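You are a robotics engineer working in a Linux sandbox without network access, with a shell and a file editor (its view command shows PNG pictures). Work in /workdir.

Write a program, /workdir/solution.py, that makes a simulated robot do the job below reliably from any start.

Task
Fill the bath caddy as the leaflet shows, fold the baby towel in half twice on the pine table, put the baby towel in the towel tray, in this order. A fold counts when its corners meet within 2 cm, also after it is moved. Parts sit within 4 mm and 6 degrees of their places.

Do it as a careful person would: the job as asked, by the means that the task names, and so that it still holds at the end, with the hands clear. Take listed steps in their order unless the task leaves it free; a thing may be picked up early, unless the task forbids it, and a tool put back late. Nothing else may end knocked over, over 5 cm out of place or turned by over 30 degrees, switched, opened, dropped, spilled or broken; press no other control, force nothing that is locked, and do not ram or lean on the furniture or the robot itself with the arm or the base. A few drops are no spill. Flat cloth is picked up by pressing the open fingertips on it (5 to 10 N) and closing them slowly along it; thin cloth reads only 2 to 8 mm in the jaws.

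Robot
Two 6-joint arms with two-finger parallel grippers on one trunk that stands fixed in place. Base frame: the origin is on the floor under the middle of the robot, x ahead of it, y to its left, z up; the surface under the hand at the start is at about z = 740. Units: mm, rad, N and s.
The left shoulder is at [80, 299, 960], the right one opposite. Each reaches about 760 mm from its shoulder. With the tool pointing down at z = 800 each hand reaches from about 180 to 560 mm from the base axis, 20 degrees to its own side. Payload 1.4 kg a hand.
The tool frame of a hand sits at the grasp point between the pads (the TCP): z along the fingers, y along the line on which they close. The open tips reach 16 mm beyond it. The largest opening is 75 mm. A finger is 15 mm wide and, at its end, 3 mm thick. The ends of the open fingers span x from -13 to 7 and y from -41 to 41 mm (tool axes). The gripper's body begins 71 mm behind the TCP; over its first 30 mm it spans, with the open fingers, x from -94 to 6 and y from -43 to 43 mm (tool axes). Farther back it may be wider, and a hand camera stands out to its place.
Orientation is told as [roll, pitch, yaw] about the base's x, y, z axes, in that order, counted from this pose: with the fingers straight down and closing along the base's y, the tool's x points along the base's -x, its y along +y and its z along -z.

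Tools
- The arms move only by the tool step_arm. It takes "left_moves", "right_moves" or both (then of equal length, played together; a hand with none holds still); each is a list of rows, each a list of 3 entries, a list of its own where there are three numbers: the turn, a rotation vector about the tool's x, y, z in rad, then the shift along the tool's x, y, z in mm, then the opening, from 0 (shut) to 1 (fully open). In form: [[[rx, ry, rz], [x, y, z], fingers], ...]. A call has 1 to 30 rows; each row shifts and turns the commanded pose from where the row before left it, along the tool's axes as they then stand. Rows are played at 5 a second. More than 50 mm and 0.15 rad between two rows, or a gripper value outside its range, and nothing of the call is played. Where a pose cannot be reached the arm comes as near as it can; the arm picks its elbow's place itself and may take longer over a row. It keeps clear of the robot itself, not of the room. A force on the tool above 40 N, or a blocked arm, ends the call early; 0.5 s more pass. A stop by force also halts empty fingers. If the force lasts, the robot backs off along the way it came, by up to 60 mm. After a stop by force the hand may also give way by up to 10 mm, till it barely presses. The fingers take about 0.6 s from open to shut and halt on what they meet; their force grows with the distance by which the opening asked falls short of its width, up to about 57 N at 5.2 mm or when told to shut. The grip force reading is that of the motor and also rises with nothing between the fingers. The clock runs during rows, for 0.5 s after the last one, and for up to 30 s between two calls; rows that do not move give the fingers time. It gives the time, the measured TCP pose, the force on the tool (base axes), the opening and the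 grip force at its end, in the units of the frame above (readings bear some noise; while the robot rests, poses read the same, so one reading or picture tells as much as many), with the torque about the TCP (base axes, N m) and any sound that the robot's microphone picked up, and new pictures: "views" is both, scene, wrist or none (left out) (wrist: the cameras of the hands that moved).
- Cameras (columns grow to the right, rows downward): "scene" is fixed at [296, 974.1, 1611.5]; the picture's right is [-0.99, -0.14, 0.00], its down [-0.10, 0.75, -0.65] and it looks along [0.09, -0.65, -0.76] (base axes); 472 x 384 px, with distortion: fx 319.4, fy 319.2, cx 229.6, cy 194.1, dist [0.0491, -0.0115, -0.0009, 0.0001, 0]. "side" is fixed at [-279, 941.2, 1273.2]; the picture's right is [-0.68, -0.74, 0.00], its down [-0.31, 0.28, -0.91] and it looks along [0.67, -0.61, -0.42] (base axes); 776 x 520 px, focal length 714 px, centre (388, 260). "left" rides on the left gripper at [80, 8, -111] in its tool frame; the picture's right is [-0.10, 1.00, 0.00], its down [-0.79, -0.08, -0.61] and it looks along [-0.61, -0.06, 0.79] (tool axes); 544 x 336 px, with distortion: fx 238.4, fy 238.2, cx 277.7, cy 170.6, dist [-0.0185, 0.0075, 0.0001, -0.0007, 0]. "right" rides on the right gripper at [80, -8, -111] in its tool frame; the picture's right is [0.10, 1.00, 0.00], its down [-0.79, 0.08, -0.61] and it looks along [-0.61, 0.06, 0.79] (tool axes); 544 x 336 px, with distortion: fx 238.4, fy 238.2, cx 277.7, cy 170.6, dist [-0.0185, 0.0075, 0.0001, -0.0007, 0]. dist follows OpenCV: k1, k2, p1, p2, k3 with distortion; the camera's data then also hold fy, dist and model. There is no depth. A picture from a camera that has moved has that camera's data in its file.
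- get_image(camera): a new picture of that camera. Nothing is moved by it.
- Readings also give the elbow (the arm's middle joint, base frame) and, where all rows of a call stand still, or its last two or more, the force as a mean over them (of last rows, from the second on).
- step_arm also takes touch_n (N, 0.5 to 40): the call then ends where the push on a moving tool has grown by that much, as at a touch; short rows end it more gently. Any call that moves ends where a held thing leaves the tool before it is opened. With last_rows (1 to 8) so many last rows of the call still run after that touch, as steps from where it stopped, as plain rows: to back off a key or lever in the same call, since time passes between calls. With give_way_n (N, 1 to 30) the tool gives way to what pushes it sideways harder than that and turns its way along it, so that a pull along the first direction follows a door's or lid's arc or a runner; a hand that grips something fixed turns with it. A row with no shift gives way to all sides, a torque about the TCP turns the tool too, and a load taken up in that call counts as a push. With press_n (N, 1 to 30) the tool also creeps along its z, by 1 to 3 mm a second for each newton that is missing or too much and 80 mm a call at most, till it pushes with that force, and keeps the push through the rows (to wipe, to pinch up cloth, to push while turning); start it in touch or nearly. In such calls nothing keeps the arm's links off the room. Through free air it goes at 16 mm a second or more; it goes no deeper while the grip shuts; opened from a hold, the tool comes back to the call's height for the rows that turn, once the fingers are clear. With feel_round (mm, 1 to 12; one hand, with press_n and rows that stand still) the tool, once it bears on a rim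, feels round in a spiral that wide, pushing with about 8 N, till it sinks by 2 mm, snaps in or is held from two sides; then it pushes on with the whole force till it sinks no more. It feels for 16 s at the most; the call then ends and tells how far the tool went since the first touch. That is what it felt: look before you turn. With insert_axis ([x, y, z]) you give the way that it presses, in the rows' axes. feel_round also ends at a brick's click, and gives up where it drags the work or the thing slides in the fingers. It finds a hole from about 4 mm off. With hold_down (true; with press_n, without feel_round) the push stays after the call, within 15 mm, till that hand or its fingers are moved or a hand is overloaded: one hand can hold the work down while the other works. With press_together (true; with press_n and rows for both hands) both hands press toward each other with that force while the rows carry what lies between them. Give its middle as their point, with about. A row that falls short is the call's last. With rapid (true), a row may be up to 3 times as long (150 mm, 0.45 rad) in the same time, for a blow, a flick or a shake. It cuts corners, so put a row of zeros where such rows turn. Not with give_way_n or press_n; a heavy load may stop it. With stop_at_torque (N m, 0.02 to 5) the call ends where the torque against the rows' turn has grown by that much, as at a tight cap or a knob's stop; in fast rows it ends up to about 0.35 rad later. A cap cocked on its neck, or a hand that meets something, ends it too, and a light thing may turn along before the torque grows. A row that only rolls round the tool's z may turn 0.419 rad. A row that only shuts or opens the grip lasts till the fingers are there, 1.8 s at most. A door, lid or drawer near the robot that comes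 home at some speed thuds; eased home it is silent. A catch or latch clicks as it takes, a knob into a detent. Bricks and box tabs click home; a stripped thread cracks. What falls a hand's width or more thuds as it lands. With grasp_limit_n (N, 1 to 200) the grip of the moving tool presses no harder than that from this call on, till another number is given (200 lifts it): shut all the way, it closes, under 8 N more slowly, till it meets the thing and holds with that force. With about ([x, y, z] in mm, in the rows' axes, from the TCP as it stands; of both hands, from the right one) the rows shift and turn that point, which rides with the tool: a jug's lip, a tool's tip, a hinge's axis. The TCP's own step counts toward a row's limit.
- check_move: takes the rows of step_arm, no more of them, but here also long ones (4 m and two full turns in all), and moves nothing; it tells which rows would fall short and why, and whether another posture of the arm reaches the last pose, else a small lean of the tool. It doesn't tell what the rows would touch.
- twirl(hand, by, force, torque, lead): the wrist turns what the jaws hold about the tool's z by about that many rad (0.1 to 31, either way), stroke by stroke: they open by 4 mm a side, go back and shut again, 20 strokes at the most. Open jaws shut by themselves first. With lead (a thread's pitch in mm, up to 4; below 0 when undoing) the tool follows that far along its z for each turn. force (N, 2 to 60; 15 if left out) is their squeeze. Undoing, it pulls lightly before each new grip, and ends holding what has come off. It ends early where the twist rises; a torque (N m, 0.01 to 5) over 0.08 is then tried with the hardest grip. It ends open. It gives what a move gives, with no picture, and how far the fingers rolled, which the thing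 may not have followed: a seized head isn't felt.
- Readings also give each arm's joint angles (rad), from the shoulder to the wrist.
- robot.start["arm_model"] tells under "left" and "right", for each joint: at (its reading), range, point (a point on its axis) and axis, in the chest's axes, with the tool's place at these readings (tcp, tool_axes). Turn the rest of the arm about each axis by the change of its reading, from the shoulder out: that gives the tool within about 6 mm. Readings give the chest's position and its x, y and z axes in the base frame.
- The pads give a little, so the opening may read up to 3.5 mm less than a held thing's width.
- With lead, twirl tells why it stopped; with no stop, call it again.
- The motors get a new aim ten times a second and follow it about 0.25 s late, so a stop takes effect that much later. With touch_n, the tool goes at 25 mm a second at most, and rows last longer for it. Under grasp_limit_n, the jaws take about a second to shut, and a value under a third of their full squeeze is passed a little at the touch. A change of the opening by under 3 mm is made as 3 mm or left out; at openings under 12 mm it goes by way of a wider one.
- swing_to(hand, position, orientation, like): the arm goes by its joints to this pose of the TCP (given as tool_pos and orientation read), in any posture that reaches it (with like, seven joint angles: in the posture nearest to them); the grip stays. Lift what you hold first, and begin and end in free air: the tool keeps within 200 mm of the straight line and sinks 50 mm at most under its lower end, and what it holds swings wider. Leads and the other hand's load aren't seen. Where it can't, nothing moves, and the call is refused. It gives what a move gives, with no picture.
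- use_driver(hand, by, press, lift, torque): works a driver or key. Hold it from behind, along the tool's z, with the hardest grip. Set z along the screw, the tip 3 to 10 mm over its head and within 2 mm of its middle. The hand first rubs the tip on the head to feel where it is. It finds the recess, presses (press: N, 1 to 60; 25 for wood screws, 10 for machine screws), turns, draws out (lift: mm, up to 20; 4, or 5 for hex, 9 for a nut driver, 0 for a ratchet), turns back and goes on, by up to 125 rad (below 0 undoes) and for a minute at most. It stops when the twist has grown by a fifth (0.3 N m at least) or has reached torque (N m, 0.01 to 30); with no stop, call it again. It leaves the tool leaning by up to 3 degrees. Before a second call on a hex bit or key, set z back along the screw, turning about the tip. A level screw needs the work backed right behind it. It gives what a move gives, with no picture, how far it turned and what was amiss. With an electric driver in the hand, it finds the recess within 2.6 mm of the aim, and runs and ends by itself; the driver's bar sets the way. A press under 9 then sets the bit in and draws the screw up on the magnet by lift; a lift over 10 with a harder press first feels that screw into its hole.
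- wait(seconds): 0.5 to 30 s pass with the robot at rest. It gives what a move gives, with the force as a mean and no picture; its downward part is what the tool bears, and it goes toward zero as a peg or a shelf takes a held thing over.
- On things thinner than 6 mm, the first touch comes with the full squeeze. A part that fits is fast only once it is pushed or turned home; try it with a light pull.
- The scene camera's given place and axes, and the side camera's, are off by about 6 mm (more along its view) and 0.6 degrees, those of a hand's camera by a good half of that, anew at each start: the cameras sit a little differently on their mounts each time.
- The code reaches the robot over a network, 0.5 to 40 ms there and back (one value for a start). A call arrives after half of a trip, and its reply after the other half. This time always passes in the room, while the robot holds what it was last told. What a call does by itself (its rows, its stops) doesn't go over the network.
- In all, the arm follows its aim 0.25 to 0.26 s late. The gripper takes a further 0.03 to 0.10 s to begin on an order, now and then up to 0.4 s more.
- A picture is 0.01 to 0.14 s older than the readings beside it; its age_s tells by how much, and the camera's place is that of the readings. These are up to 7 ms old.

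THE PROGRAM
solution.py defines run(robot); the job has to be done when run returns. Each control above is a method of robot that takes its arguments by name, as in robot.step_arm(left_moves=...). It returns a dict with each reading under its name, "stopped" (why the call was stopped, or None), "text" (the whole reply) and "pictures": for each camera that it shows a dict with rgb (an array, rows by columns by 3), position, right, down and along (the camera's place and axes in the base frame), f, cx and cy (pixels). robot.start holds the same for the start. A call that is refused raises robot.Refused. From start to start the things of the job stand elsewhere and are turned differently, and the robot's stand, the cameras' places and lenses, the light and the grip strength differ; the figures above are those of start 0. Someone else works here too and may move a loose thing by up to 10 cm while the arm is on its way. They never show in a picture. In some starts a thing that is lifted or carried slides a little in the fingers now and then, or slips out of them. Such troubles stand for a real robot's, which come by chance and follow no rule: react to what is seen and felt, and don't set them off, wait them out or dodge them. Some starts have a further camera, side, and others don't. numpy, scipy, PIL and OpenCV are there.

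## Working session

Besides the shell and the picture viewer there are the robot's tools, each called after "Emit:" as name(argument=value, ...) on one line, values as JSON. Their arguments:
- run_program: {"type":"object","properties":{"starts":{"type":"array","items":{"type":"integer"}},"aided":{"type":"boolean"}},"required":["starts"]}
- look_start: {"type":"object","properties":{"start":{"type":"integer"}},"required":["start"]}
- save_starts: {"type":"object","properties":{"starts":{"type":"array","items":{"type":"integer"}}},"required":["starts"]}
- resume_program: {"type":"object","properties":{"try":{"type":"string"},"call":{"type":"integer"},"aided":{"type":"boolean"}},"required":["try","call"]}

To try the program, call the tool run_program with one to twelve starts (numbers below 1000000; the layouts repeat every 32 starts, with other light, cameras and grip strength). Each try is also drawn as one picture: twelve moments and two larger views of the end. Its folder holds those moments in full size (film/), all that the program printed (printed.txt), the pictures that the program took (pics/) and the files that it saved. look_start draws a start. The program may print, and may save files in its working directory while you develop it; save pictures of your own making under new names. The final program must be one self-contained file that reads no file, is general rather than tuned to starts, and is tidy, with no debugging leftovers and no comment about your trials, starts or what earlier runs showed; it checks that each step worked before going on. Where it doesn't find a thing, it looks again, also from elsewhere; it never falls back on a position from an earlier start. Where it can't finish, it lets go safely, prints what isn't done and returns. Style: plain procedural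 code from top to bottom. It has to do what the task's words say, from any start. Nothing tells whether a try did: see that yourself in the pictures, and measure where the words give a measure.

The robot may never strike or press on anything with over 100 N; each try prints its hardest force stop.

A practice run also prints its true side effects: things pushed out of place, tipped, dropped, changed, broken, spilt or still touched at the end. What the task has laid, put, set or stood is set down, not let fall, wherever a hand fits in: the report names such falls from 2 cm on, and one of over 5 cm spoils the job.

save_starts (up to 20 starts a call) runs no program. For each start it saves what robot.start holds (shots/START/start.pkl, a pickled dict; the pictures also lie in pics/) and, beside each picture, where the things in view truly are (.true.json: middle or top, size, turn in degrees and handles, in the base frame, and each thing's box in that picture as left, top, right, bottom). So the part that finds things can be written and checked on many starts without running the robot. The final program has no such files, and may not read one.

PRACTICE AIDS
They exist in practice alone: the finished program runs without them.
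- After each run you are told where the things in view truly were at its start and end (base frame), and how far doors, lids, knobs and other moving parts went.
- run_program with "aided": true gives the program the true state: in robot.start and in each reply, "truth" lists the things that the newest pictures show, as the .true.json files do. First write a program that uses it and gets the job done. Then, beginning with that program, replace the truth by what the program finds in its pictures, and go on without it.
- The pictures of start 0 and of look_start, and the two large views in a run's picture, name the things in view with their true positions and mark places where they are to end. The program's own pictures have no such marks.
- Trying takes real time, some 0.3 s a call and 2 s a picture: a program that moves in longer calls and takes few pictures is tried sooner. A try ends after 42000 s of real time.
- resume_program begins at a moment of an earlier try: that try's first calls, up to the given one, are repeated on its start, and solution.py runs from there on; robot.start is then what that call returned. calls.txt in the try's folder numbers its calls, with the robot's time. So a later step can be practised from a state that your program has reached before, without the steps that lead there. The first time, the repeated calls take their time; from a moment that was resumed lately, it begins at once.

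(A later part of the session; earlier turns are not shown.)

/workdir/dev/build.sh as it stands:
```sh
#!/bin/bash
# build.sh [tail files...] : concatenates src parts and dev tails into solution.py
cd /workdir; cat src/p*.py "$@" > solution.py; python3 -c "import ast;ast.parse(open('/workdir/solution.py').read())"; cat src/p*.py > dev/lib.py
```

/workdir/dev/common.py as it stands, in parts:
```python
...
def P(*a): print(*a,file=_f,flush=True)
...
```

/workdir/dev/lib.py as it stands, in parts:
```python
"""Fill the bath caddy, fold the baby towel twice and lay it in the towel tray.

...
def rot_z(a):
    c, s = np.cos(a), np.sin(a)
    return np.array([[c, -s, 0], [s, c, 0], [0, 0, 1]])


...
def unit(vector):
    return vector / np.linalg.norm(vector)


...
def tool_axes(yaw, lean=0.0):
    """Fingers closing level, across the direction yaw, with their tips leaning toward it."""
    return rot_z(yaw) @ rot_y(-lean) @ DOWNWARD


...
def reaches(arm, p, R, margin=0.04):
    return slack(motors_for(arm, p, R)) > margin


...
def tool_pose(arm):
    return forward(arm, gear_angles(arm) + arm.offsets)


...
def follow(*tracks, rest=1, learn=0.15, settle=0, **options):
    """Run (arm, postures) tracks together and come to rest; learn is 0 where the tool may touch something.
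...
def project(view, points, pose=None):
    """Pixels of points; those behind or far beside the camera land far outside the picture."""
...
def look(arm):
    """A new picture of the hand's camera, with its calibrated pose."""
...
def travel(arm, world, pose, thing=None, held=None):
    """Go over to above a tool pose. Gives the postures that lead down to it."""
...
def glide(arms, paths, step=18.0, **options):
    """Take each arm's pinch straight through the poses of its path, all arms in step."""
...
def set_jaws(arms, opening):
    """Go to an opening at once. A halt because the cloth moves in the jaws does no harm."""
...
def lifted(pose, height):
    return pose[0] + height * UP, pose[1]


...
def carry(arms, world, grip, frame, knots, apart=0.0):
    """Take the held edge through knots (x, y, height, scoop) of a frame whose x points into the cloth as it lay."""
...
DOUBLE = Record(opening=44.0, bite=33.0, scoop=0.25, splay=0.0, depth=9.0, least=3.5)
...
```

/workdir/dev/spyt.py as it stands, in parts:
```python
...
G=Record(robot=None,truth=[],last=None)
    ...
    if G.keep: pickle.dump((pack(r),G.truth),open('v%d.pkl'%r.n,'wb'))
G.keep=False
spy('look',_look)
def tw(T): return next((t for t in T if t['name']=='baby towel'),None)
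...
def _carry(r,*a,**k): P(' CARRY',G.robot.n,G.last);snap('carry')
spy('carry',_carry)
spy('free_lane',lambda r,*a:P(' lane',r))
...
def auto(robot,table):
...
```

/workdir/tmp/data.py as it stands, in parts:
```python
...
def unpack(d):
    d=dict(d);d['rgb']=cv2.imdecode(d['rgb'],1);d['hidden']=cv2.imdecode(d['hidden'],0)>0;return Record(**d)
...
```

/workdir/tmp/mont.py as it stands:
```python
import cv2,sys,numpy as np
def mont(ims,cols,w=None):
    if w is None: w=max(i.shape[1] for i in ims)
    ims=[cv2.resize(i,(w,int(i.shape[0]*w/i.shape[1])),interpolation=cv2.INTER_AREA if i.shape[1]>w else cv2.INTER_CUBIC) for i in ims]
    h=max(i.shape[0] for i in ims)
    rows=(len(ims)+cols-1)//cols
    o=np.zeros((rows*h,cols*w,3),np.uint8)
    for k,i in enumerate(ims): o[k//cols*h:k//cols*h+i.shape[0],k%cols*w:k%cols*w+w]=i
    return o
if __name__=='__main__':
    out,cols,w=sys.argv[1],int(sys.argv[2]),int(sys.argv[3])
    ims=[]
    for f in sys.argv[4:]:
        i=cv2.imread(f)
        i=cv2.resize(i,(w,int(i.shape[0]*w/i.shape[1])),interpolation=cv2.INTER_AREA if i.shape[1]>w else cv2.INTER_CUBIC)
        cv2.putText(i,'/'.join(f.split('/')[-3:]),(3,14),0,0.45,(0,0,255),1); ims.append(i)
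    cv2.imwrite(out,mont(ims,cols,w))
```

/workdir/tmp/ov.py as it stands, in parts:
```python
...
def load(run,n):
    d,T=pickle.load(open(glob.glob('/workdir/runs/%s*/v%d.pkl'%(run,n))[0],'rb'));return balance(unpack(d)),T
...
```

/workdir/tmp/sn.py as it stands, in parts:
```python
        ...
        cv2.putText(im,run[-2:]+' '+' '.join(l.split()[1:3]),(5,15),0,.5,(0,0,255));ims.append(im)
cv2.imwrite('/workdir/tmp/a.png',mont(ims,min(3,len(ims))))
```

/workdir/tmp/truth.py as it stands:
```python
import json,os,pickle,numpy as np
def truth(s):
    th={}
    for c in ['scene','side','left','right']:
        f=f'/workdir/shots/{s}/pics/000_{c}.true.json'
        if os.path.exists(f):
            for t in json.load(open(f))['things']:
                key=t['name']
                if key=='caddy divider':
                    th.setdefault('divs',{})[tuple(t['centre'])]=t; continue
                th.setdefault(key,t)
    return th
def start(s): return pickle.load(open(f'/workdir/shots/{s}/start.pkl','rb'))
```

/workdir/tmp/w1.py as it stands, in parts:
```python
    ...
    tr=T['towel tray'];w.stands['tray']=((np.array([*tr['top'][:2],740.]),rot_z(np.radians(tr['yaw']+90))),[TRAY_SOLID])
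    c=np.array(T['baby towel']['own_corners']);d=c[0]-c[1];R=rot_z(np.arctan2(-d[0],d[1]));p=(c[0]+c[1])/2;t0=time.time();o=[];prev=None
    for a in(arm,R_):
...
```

```bash
cd /workdir && cut -c1-330 runs/053_start12/log.txt | head -30; cd tmp && cat > vw.py <<'E'
# vw.py RUN:n,n ... : hand views (saved v<n>.pkl) as a montage
from data import *
from mont import mont
ims=[]
for arg in sys.argv[1:]:
    run,idx=arg.split(':')
    for n in idx.split(','):
        v,T=pickle.load(open('/workdir/runs/%s/v%s.pkl'%(run,n),'rb'));v=unpack(v);im=v.rgb[...,::-1].copy()
        t=next((t for t in T if t['name']=='baby towel'),None)
        if t:
            for k,px in enumerate(project(v,np.array(t['own_corners'],float))):
                if np.isfinite(px).all() and np.abs(px).max()<2000: cv2.putText(im,str(k),(int(px[0])+4,int(px[1])-4),0,.35,(0,0,255));cv2.circle(im,(int(px[0]),int(px[1])),1,(0,255,255))
        cv2.putText(im,run[-2:]+' '+n,(5,15),0,.5,(0,0,255));ims.append(im)
cv2.imwrite('/workdir/tmp/a.png',mont(ims,min(3,len(ims))))
E
python3 vw.py 053_start20:70,78,108,113,151,171
```

```text
SNAP flat 56 [191 228 743 193 -31 743 529  -6 743 529 219 743] 771.0 0.97
 sky [230.3 190.7]
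TRAY 60 [ 339.1 -176.1] (array([-3.9,  0.9]), np.float64(-0.1))
 BOX 76 [365.3 101.4] 1.8 [357.9 260.3]
 EDGE 76 [189.2  97.4] yaw 0.9 half 127.4 moved [2.8 1.7] true [(0, 4, 131), (1, 2, -128)]
REGAIN 81 left None [   6.5   70.4   42.1 -121.5   18.7   10.2]
REGAIN 82 right None [   9.6  100.    83.3 -167.   -17.8   15. ]
 EDGE 87 [188.8  99. ] yaw 0.8 half 127.0 moved [-0.4  1.6] true [(0, 4, 129), (1, 2, -130)]
 GRIP 91 False [('l', 0.0, array([-40.5,   2.8,   1.1]), 'push 30', array([-43.5,   4.2]), array([10. , -4.9])), ('r', 0.0, array([-37.3,  -4.8,   4.2]), 'push 32', array([-33.9,  23.8]), array([ 9.4, 29.6]))]
SNAP grip 92 [172 229 743 179 -30 743 516 -24 743 509 235 743] 750.0 1.0
REGAIN 97 left None [  54.  -288.3   -3.6   70.9   12.5  -17.1]
REGAIN 103 right None [ -23.3 -146.4  -68.1  150.8    3.1   39.6]
 BOX 115 [341.2 105.8] 2.9 [342.5 264.3]
 EDGE 115 [179.  100.2] yaw 2.2 half 127.5 moved [9.  2.5] true [(0, -7, 128), (1, 0, -128)]
REGAIN 120 left None [ -43.1  191.6   47.4 -225.6   44.8  -40.2]
REGAIN 121 right None [  29.9  154.5  104.4 -256.6  -23.2   42.1]
 EDGE 126 [172.3 100. ] yaw 4.1 half 129.0 moved [-6.7  0. ] true [(0, 4, 128), (1, 3, -128)]
REGAIN 127 left None [ -60.6  331.7   -3.2 -339.9   39.5  -80.5]
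REGAIN 128 right None [  29.8  125.4  419.5 -860.9    5.4  125.6]
 GRIP 133 False [('l', 0.0, array([-16.2,  14.3,  99.7]), 'push 45', array([-63.3,  31.6]), array([ 7.7, 30.1])), ('r', 0.0, array([-10.4, -13.6,  94.7]), 'push 38', array([-33.4,  61.1]), array([ 4.6, 64.8]))]
SNAP grip 134 [167 228 743 184 -28 743 514 -20 743 503 239 743] 747.0 1.0
f(**kw);return s.last
                  ~^^^^^^
           ~~~~~~~~~~~~^^
Refused: row 3 steps farther than a row can; nothing moved
```

View /workdir/tmp/a.png

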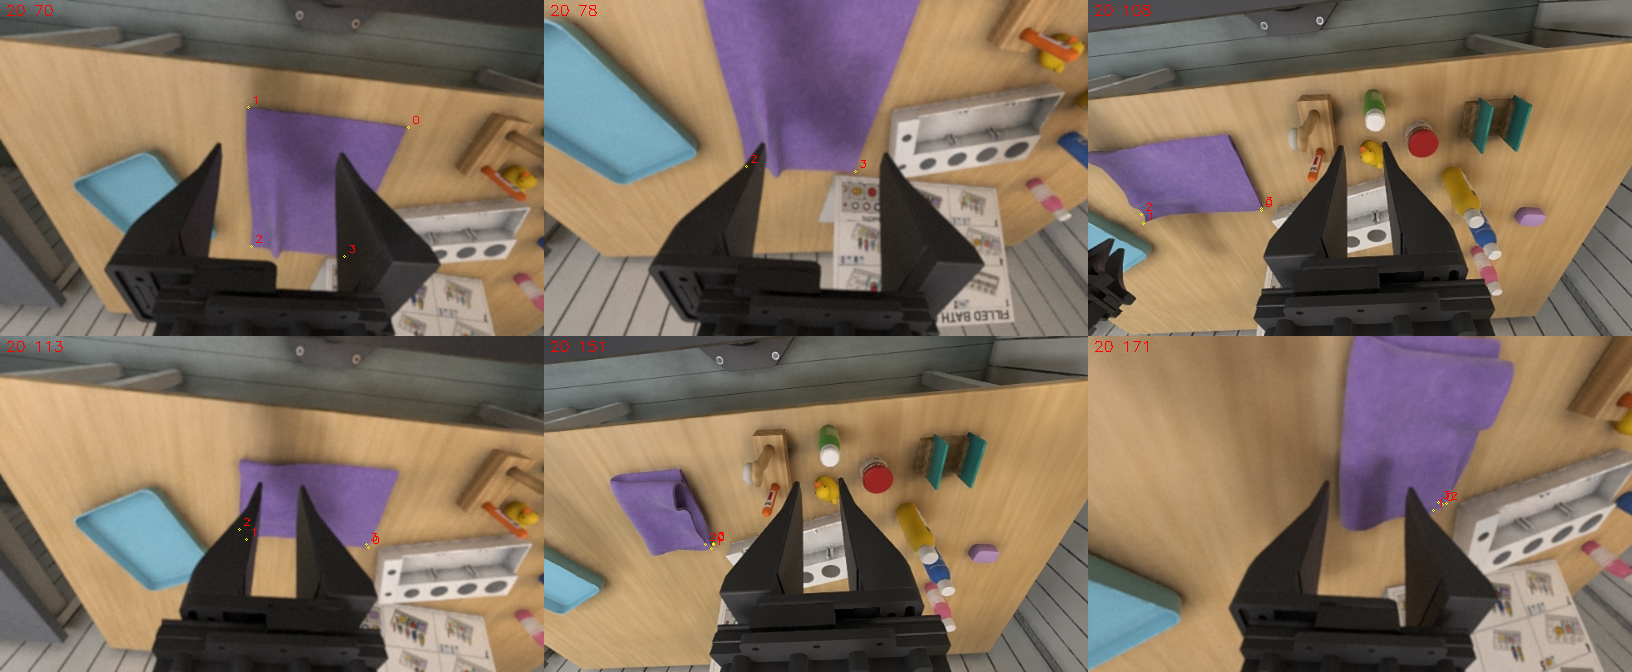

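```bash
cd /workdir && sed -n 128,146p runs/053_start20/calls.txt | cut -c1-150; cat > dev/watch.py <<'E'

# ---- dev: the free hand watches
def watch(arm,world,target,yaw,lean=0.55,dist=330):
    for l in np.arange(lean,1.2,.05):
        R=tool_axes(yaw,l);ray=R@unit(np.array([-.25,0,.97]));p=target-dist*ray-R@arm.mount[0]
        if reaches(arm,p,R,.05): break
    arm.grip=1.0;follow((arm,travel(arm,world,(p,R))),rest=2);G.w=arm;G.target=target;G.ims=[]
def shot(tag):
    v=look(G.w);t=tw(G.truth);c=np.array(t['own_corners'],float);G.c=c;G.t=t
    m=project(v,G.target)[0];im=v.rgb[...,::-1].copy()
    im=cv2.resize(cv2.getRectSubPix(im,(260,170),(float(m[0]),float(m[1]))),(520,340),interpolation=cv2.INTER_CUBIC)
    for k,px in enumerate(project(v,c)):
        x,y=((px-m)*2+[260,170]).astype(int);cv2.circle(im,(int(x),int(y)),2,[(0,255,0),(0,255,255),(0,0,255),(255,255,255)][k],-1)
    cv2.putText(im,tag,(5,15),0,.5,(0,0,255));G.ims.append(im);from mont import mont;cv2.imwrite('watch.png',mont(G.ims,3))
    P('SHOT',tag,G.robot.n,c[3].astype(int),(c[:3]-c[3]).astype(int).tolist(),t['top_z']-740,'max %.0f'%max(np.linalg.norm((a-b)[:2]) for a in c for b in c))
E
cat > dev/tail_f.py <<'E'
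def run(robot):
    robot,L,Rt=auto(robot,[('053_start20',133)]);world=robot.extra;G.keep=False
    try:
        p,R=np.array([407.5,-223.3,747]),rot_z(np.radians(88.9))
        watch(L,world,np.array([410,-60,780.]),-1.2,.7,380);shot('grip')
        for K in ([(10,0,12,.25),(65,0,65,0)],[(125,0,118,0)],[(190,0,90,0)],[(225,0,55,0)],[(250,0,36,0)],[(255,0,22,0)]):
            carry([Rt],world,DOUBLE,(p,R),K);shot(str(K[-1]))
        set_jaws([Rt],26);shot('open')
        glide([Rt],[[lifted(tool_pose(Rt),60)]],step=10,learn=0);shot('up')
    except Exception: P(traceback.format_exc()[-600:])
E
sed -i "s/^spy('carry',_carry)/G.quiet=False\nspy('carry',lambda r,*a,**k:None if G.quiet else _carry(r))/" dev/spyt.py
sed -i "s/G.keep=False\$/G.keep=False;G.quiet=True/" dev/tail_f.py
dev/build.sh dev/common.py dev/spyt.py dev/watch.py dev/tail_f.py; cat tmp/mont.py
```

```text
128 195.8 s wait
129 195.9 s get_image
130 197.8 s step_arm
131 200.0 s step_arm
132 201.5 s step_arm
133 201.5 s get_image
134 204.4 s step_arm
135 204.4 s get_image
136 205.4 s wait
137 205.5 s get_image
138 208.0 s step_arm
139 208.0 s get_image
140 209.1 s step_arm
141 210.6 s step_arm
142 211.9 s step_arm
143 211.9 s get_image
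144 216.0 s step_arm
145 217.2 s step_arm
146 218.2 s wait
import cv2,sys,numpy as np
def mont(ims,cols,w=None):
    if w is None: w=max(i.shape[1] for i in ims)
    ims=[cv2.resize(i,(w,int(i.shape[0]*w/i.shape[1])),interpolation=cv2.INTER_AREA if i.shape[1]>w else cv2.INTER_CUBIC) for i in ims]
    h=max(i.shape[0] for i in ims)
    rows=(len(ims)+cols-1)//cols
    o=np.zeros((rows*h,cols*w,3),np.uint8)
    for k,i in enumerate(ims): o[k//cols*h:k//cols*h+i.shape[0],k%cols*w:k%cols*w+w]=i
    return o
if __name__=='__main__':
    out,cols,w=sys.argv[1],int(sys.argv[2]),int(sys.argv[3])
    ims=[]
    for f in sys.argv[4:]:
        i=cv2.imread(f)
        i=cv2.resize(i,(w,int(i.shape[0]*w/i.shape[1])),interpolation=cv2.INTER_AREA if i.shape[1]>w else cv2.INTER_CUBIC)
        cv2.putText(i,'/'.join(f.split('/')[-3:]),(3,14),0,0.45,(0,0,255),1); ims.append(i)
    cv2.imwrite(out,mont(ims,cols,w))
```

Emit:
resume_program(try="053_start20", call=133, aided=true)

```text
start 20: the program ran to its end; ended at 229 s after 29 calls; force stops 0; side effects: none; picture: runs/054_start20/film.png
truly, at the start (base frame, mm): bath caddy middle [529.0, 210.0, 760.0], turned -75.0 degrees; bath foam bottle middle [444.0, 414.0, 802.0], turned 134.0 degrees; shampoo bottle middle [536.0, 462.0, 799.0], turned -142.0 degrees; body milk bottle middle [675.0, 499.0, 794.0], turned -14.0 degrees; massage oil bottle middle [287.0, 279.0, 789.0], turned 171.0 degrees; caddy divider middle [338.0, 492.0, 769.0], turned -91.0 degrees; caddy divider middle [336.0, 440.0, 769.0], turned -91.0 degrees; baby soap middle [563.0, 586.0, 752.0], turned 81.0 degrees; cream jar middle [352.0, 350.0, 763.0], turned 124.0 degrees; little duck middle [377.0, 270.0, 764.0], turned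 -147.0 degrees; baby hairbrush middle [293.0, 188.0, 805.0], turned -93.0 degrees; bath thermometer middle [355.0, 188.0, 797.0], turned -93.0 degrees; baby towel middle [475.0, -85.0, 745.0], its own corners [[309.0, 48.0, 743.0], [305.0, -212.0, 743.0], [641.0, -196.0, 743.0], [647.0, 30.0, 743.0]], 96% lying open; pine table top [645.0, 50.0, 740.0], turned -90.0 degrees; towel tray top [532.0, -398.0, 744.0], turned -62.0 degrees; slotted block middle [337.0, 466.0, 750.0], turned -91.0 degrees
truly, at the end (base frame, mm): bath caddy middle [529.0, 210.0, 760.0], turned -75.0 degrees; bath foam bottle middle [444.0, 414.0, 802.0], turned 134.0 degrees; shampoo bottle middle [536.0, 462.0, 799.0], turned -142.0 degrees; body milk bottle middle [675.0, 499.0, 794.0], turned -14.0 degrees; massage oil bottle middle [287.0, 279.0, 789.0], turned 171.0 degrees; caddy divider middle [338.0, 492.0, 769.0], turned -91.0 degrees; caddy divider middle [336.0, 440.0, 769.0], turned -91.0 degrees; baby soap middle [563.0, 586.0, 752.0], turned 81.0 degrees; cream jar middle [352.0, 350.0, 763.0], turned 124.0 degrees; little duck middle [377.0, 270.0, 764.0], turned -147.0 degrees; baby hairbrush middle [293.0, 188.0, 805.0], turned -93.0 degrees; bath thermometer middle [355.0, 188.0, 797.0], turned -93.0 degrees; baby towel middle [415.0, -14.0, 753.0], its own corners [[491.0, 34.0, 748.0], [508.0, 44.0, 743.0], [487.0, 47.0, 763.0], [492.0, 32.0, 743.0]], 29% lying open; pine table top [645.0, 50.0, 740.0], turned -90.0 degrees; towel tray top [532.0, -398.0, 744.0], turned -62.0 degrees; brush block middle [324.0, 189.0, 756.0], turned -93.0 degrees
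```

```bash
cd /workdir && cat runs/054_start20/log.txt
```

```text
resumed 0.3 ('053_start20', 133)
SHOT grip 138 [489  27 743] [[-1, 2, 7], [-2, -242, 20], [-17, -257, 0]] 26.0 max 259
SHOT (65, 0, 65, 0) 141 [489  27 743] [[-1, 2, 7], [6, -194, 56], [-14, -209, 66]] 79.0 max 211
SHOT (125, 0, 118, 0) 144 [489  27 743] [[-1, 2, 7], [8, -104, 107], [-9, -142, 111]] 130.0 max 144
SHOT (190, 0, 90, 0) 147 [489  27 743] [[-1, 2, 7], [3, -34, 75], [-10, -68, 85]] 106.0 max 71
SHOT (225, 0, 55, 0) 150 [489  27 743] [[-1, 2, 7], [7, -3, 36], [-9, -28, 57]] 72.0 max 31
SHOT (250, 0, 36, 0) 153 [489  33 743] [[0, 2, 7], [9, 14, 21], [-17, 3, 48]] 60.0 max 28
SHOT (255, 0, 22, 0) 156 [490  33 743] [[-1, 2, 7], [9, 16, 16], [-26, -15, 53]] 56.0 max 47
SHOT open 159 [490  33 743] [[0, 2, 7], [10, 14, 5], [-26, -27, 52]] 55.0 max 55
SHOT up 162 [492  32 743] [[-1, 2, 5], [16, 12, 0], [-5, 15, 20]] 37.0 max 21
```

View /workdir/runs/054_start20/watch.png

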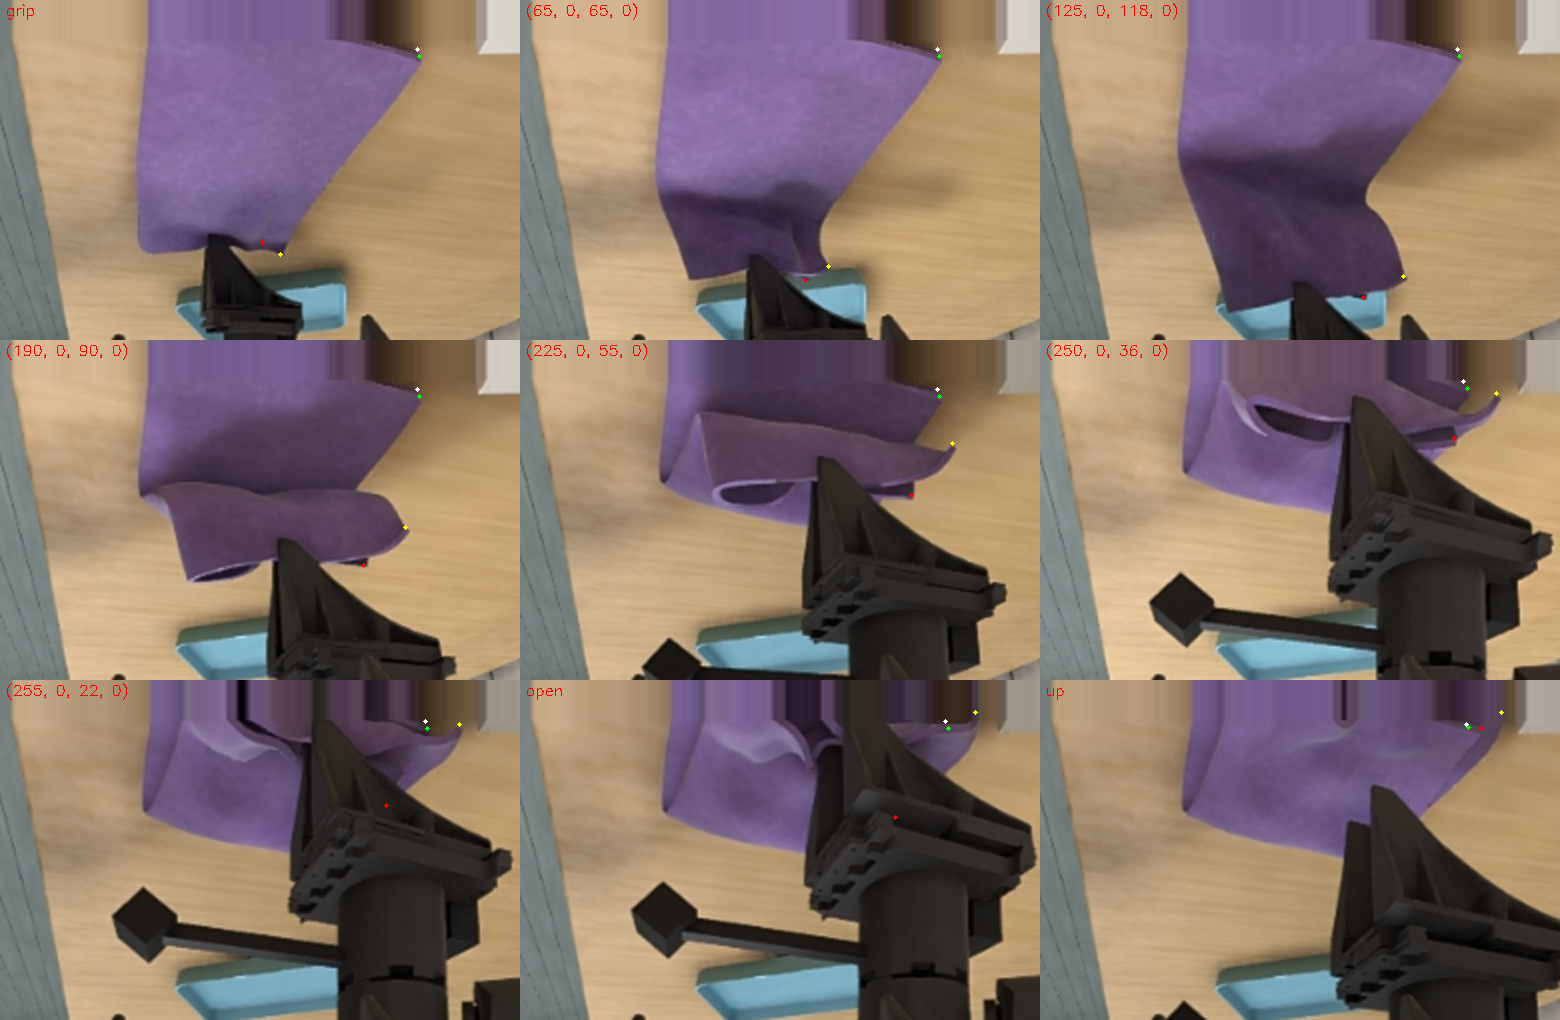

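```bash
cd /workdir && cat > dev/tail_f.py <<'E'
def run(robot):
    robot,L,Rt=auto(robot,[('053_start20',133)]);world=robot.extra;G.keep=False;G.quiet=True
    try:
        p,R=np.array([407.5,-223.3,747]),rot_z(np.radians(88.9))
        watch(L,world,np.array([410,-20,770.]),-1.2,.7,380)
        for K in ([(10,0,12,.25),(65,0,65,0),(125,0,118,0),(185,0,90,0)],[(218,0,52,0)]):
            carry([Rt],world,DOUBLE,(p,R),K);shot(str(K[-1]))
        for w in(30,50,75): set_jaws([Rt],w);shot('open %d'%w)
        glide([Rt],[[lifted(tool_pose(Rt),60)]],step=10,learn=0);shot('up')
    except Exception: P(traceback.format_exc()[-600:])
E
python3 - <<'E'
import re
s=open('/workdir/dev/watch.py').read()
s=s.replace("m=project(v,G.target)[0];","m=project(v,G.target)[0].clip([130,85],[414,251]);")
s=s.replace("    cv2.putText(im,tag","    im=im[::-1,::-1].copy();cv2.putText(im,tag")
s=s.replace("[-.25,0,.97]","[-.32,0,.95]")
open('/workdir/dev/watch.py','w').write(s)
E
cat > tmp/lw.sh <<'E'
#!/bin/bash
d=$(ls -d /workdir/runs/* | tail -1); cut -c1-${1:-220} $d/log.txt; cp $d/watch.png /workdir/tmp/a.png 2>/dev/null
E
chmod +x tmp/lw.sh; dev/build.sh dev/common.py dev/spyt.py dev/watch.py dev/tail_f.py
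```

```text
(no output)
```

Emit:
resume_program(try="053_start20", call=133, aided=true)

```text
start 20: the program ran to its end; ended at 224 s after 21 calls; force stops 0; side effects: none; picture: runs/055_start20/film.png
truly, at the start (base frame, mm): bath caddy middle [529.0, 210.0, 760.0], turned -75.0 degrees; bath foam bottle middle [444.0, 414.0, 802.0], turned 134.0 degrees; shampoo bottle middle [536.0, 462.0, 799.0], turned -142.0 degrees; body milk bottle middle [675.0, 499.0, 794.0], turned -14.0 degrees; massage oil bottle middle [287.0, 279.0, 789.0], turned 171.0 degrees; caddy divider middle [338.0, 492.0, 769.0], turned -91.0 degrees; caddy divider middle [336.0, 440.0, 769.0], turned -91.0 degrees; baby soap middle [563.0, 586.0, 752.0], turned 81.0 degrees; cream jar middle [352.0, 350.0, 763.0], turned 124.0 degrees; little duck middle [377.0, 270.0, 764.0], turned -147.0 degrees; baby hairbrush middle [293.0, 188.0, 805.0], turned -93.0 degrees; bath thermometer middle [355.0, 188.0, 797.0], turned -93.0 degrees; baby towel middle [475.0, -85.0, 745.0], its own corners [[309.0, 48.0, 743.0], [305.0, -212.0, 743.0], [641.0, -196.0, 743.0], [647.0, 30.0, 743.0]], 96% lying open; pine table top [645.0, 50.0, 740.0], turned -90.0 degrees; towel tray top [532.0, -398.0, 744.0], turned -62.0 degrees; slotted block middle [337.0, 466.0, 750.0], turned -91.0 degrees
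truly, at the end (base frame, mm): bath caddy middle [529.0, 210.0, 760.0], turned -75.0 degrees; bath foam bottle middle [444.0, 414.0, 802.0], turned 134.0 degrees; shampoo bottle middle [536.0, 462.0, 799.0], turned -142.0 degrees; body milk bottle middle [675.0, 499.0, 794.0], turned -14.0 degrees; massage oil bottle middle [287.0, 279.0, 789.0], turned 171.0 degrees; caddy divider middle [338.0, 492.0, 769.0], turned -91.0 degrees; caddy divider middle [336.0, 440.0, 769.0], turned -91.0 degrees; baby soap middle [563.0, 586.0, 752.0], turned 81.0 degrees; cream jar middle [352.0, 350.0, 763.0], turned 124.0 degrees; little duck middle [377.0, 270.0, 764.0], turned -147.0 degrees; baby hairbrush middle [293.0, 188.0, 805.0], turned -93.0 degrees; bath thermometer middle [355.0, 188.0, 797.0], turned -93.0 degrees; baby towel middle [413.0, -30.0, 753.0], its own corners [[488.0, 30.0, 749.0], [500.0, 21.0, 743.0], [484.0, 23.0, 762.0], [488.0, 27.0, 743.0]], 27% lying open; pine table top [645.0, 50.0, 740.0], turned -90.0 degrees; towel tray top [532.0, -398.0, 744.0], turned -62.0 degrees; brush block middle [324.0, 189.0, 756.0], turned -93.0 degrees
```

```bash
/workdir/tmp/lw.sh
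```

```text
resumed 0.3 ('053_start20', 133)
SHOT (185, 0, 90, 0) 139 [489  27 743] [[-1, 2, 7], [6, -43, 72], [-8, -72, 84]] 105.0 max 74
SHOT (218, 0, 52, 0) 142 [488  28 743] [[0, 2, 8], [8, -10, 31], [-10, -34, 55]] 70.0 max 37
SHOT open 30 145 [488  27 743] [[0, 2, 8], [8, -4, 8], [-6, -8, 32]] 63.0 max 15
SHOT open 50 148 [488  27 743] [[0, 3, 6], [12, -6, 0], [-4, -4, 19]] 46.0 max 16
SHOT open 75 151 [488  27 743] [[0, 3, 6], [12, -6, 0], [-4, -4, 19]] 46.0 max 16
SHOT up 154 [488  27 743] [[0, 3, 6], [12, -6, 0], [-4, -4, 19]] 46.0 max 16
```

View /workdir/tmp/a.png

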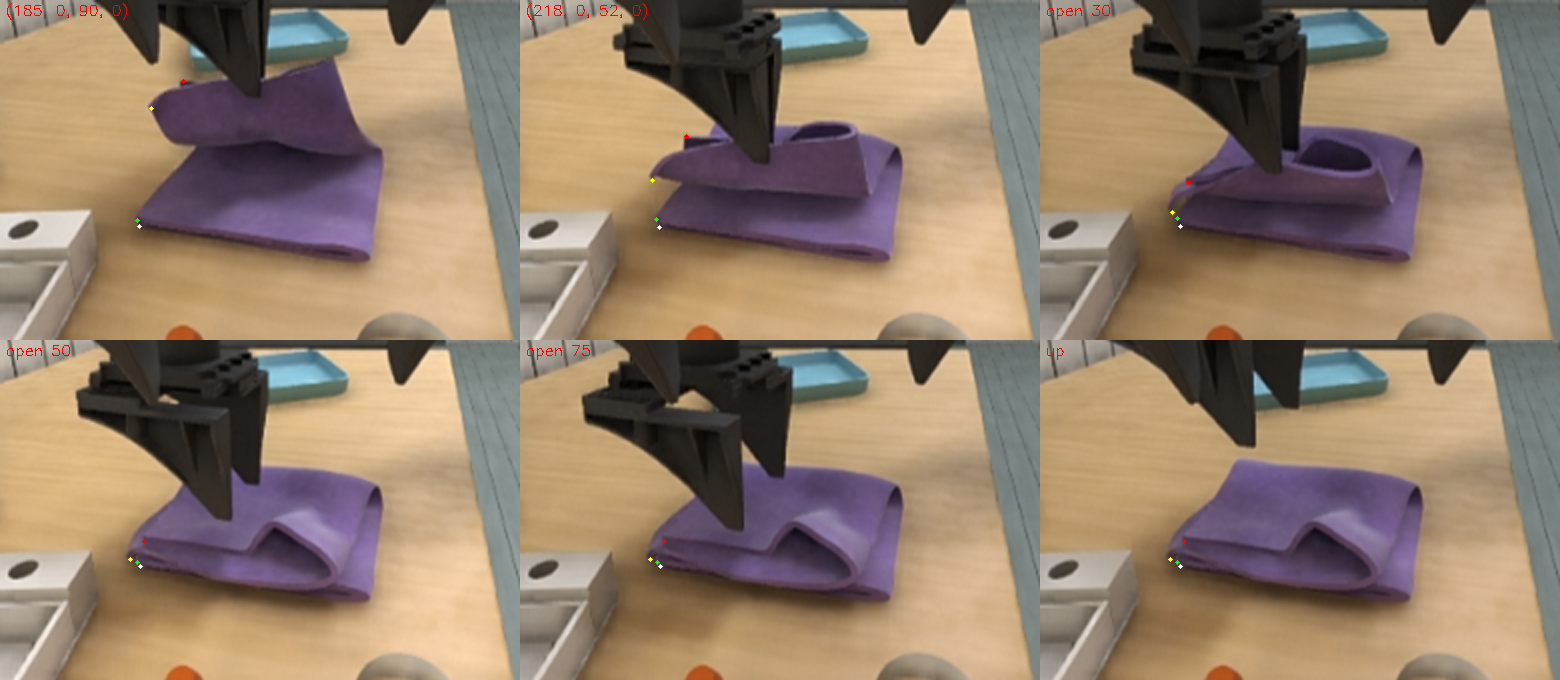

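```bash
cd /workdir; grep -il "slip\|left the tool" runs/0{45,46,47,48,49,50,51}*/log.txt runs/0{45,46,47,48,49,50,51}*/printed.txt 2>/dev/null; grep -ih "slip\|left the tool" runs/0{49,50,51}*/log.txt | cut -c1-200 | head -20; cat dev/tail_x.py; sed -n 215,270p src/p2_cam.py; sed -n 49,76p src/p2_cam.py
```

```text
runs/046_start34/log.txt
runs/050_start9/log.txt
runs/051_start23/log.txt
runs/050_start9/printed.txt
runs/051_start23/printed.txt
REGAIN 372 left stopped in row 6 (left hand): the held thing left the tool; the commanded pose is now the measured one [ -3.7 -45.5  -7.   19.1 -13.4 -15. ]
RECOVER 373 bath foam bottle stopped in row 6 (left hand): the held thing left the tool; the commanded pose is now the  [550.1 534.5 872. ] [([539.0, 529.0, 803.0], 4, 77.0)]
REGAIN 598 left stopped in row 5 (left hand): the held thing left the tool; the commanded pose is now the measured one [ -6.4 -26.4 -18.3  28.1  12.1 -13.1]
RECOVER 599 shampoo bottle stopped in row 5 (left hand): the held thing left the tool; the commanded pose is now the  [415.9 257.2 867.6] [([419.0, 259.0, 805.0], 1, 35.0)]
def run(robot):
    robot=Counted(robot);G.robot=robot;L,Rt,cad=setup(robot);robot.arms=[L,Rt];robot.cap=1050
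    world=robot.extra=Record(caddy=cad,things=leaflet_parts(),leaflet=None,stands={},doubted=True)
    try:
        for t in world.things:
            try: fill_in(L,world,t)
            except Exception: P(traceback.format_exc()[-400:])
        if all(t.placed for t in world.things):
            try: fill_caddy(L,world)
            except Exception: P(traceback.format_exc()[-400:])
    except Cap: P('Error: CAP')
    robot.cap=1e9
    G.truth=robot.get_image(camera='scene').get('truth',[])
    for t in world.things: P('END',t.name,t.placed,in_caddy_true(t))
    swing(L,motors_for(L,[300,330,1000],tool_axes(0,.1)));P('mark',mark(robot))

    return adopt(least_squares(residuals, np.zeros(20), loss="soft_l1", f_scale=2.0).x)


def calibration_postures(arm, caddy, count):
    """Postures, as unlike each other as can be, from which the hand's camera sees the caddy."""
    random, found = np.random.default_rng(0), []
    nearest = max(230, np.linalg.norm((caddy[0] - shoulder(arm))[:2]) - 400)
    for _ in range(3000):
        turn = heading(arm, caddy[0])
        R = rot_z(turn) @ rot_y(-random.uniform(-0.1, 0.9)) @ rot_x(random.uniform(-0.35, 0.35)) @ tool_axes(random.uniform(-1.3, 1.3))
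        p = caddy[0] + 30 * UP - R @ (random.uniform(nearest, nearest + 180) * np.array([-0.3, 0, 0.95]) + arm.mount[0])
        q = motors_for(arm, p, R)
        camera = p + R @ arm.mount[0]
        if (slack(q) > 0.08 and 1.2 < q[2] < 2.3 and min(p[2], camera[2] - 20) > 925 and 230 < p[0] < caddy[0][0] + 30
                and camera[0] > 190 and (p[1] > 150 if arm.side > 0 else p[1] < 260)):
            found.append(q)
    chosen = [arm.q]
    while found and len(chosen) <= count:
        gaps = np.linalg.norm((np.array(found)[:, None] - chosen) * [2, 1.5, 1, 1, 1.5, 0.6], axis=2).min(1)
        chosen.append(found.pop(gaps.argmax()))
    ordered = [chosen.pop(0)]
    while chosen:
        ordered.append(chosen.pop(int(np.argmin([np.abs(q - ordered[-1]).max() for q in chosen]))))
    return ordered[1:]


def calibrate(arm, caddy, caddy_spread, count):
    """Calibrate the arm from several pictures of the caddy. Gives the caddy's pose."""
    shots, guess = [], caddy
    for q in calibration_postures(arm, caddy, count + 4):
        swing(arm, q)
        view = look(arm)
        fit = fit_caddy(view, guess, [10, 10, 10, 30, 30, 30], (10, 6, 4, 2, 2)) if len(shots) > 1 else None
        if fit is None or fit[1] < 0.7 or fit[2] < 110:
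            fit = search_caddy(view, guess[0], (560, 560), yaw_of(guess[1]) + np.radians([-8, -4, 0, 4, 8]), [30, 30, 25, 90, 90, 90])
        if fit is not None:
            doubt = np.linalg.inv(fit[3] + 1e-6 * np.eye(6)) + np.diag(np.square([0.5, 0.5, 0.4, 1.5, 1.5, 1.5]))
            shots.append((view, fit[0], np.linalg.cholesky(np.linalg.inv(doubt)).T))
            guess = solve_calibration(arm, shots, caddy, caddy_spread)
        if len(shots) == count:
            break
    if len(shots) < 3:
        raise Trouble("the " + arm.hand + " hand's camera did not see the caddy well enough")
    return guess


def find_caddy(arm):
    """Look for the caddy from above, from one place after another."""
    for x, y in [(400, 350), (450, 250), (450, 480), (330, 350), (500, 350)]:
        swing(arm, motors_for(arm, [x, y, 1000], tool_axes(0, 0.1 + max(x - 420, 0) * 0.003)))
        fit = search_caddy(look(arm), np.array([500, y]), (760, 860), np.radians(np.arange(0, 360, 6)), [30, 30, 25, 90, 90, 90])
        if fit is not None:
            return np.r_[fit[0][0][:2], TABLE], rot_z(yaw_of(fit[0][1]))
    raise Trouble("the caddy was not found")

def from_above(view, image, centre, size, z, scale):
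    """The image as a map of the level z (rows along y, columns along x), and where that is in sight."""
    x, y = np.meshgrid(*(centre[k] + (np.arange(int(size[k] / scale)) - (int(size[k] / scale) - 1) / 2) * scale for k in (0, 1)))
    pixels = project(view, np.stack([x, y, np.full_like(x, z)], -1)).reshape(*x.shape, 2)
    return sample(image, pixels), in_sight(view, pixels, 1)


def gripper_mask(rgb):
    """The pixels of the black gripper, which reaches into the picture from below."""
    soft = cv2.GaussianBlur(rgb, (5, 5), 0).astype(np.float32)
    light, spread = soft.max(2), soft.max(2) - soft.min(2)
    limit = 0.42 * np.percentile(light[:len(light) // 2], 70)
    dark = cv2.morphologyEx(((light < limit) & (spread < 0.45 * limit)).astype(np.uint8), cv2.MORPH_OPEN, np.ones((3, 3)))
    labels = cv2.connectedComponents(dark)[1]
    counts = np.bincount(labels[-30:, labels.shape[1] // 3:-labels.shape[1] // 3].ravel(), minlength=2)
    return cv2.dilate((labels == counts[1:].argmax() + 1).astype(np.uint8), np.ones((7, 7))) > 0


def look(arm):
    """A new picture of the hand's camera, with its calibrated pose."""
    take_readings(arm, arm.robot.wait(seconds=0.5))
    view = view_of(arm.robot.get_image(camera=arm.hand)["pictures"][arm.hand])
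    view.angles, view.tool = gear_angles(arm), tool_pose(arm)
    view.p, view.R = view.tool[0] + view.tool[1] @ arm.mount[0], view.tool[1] @ arm.mount[1]
    view.hidden = gripper_mask(view.rgb)
    return balance(view)
```

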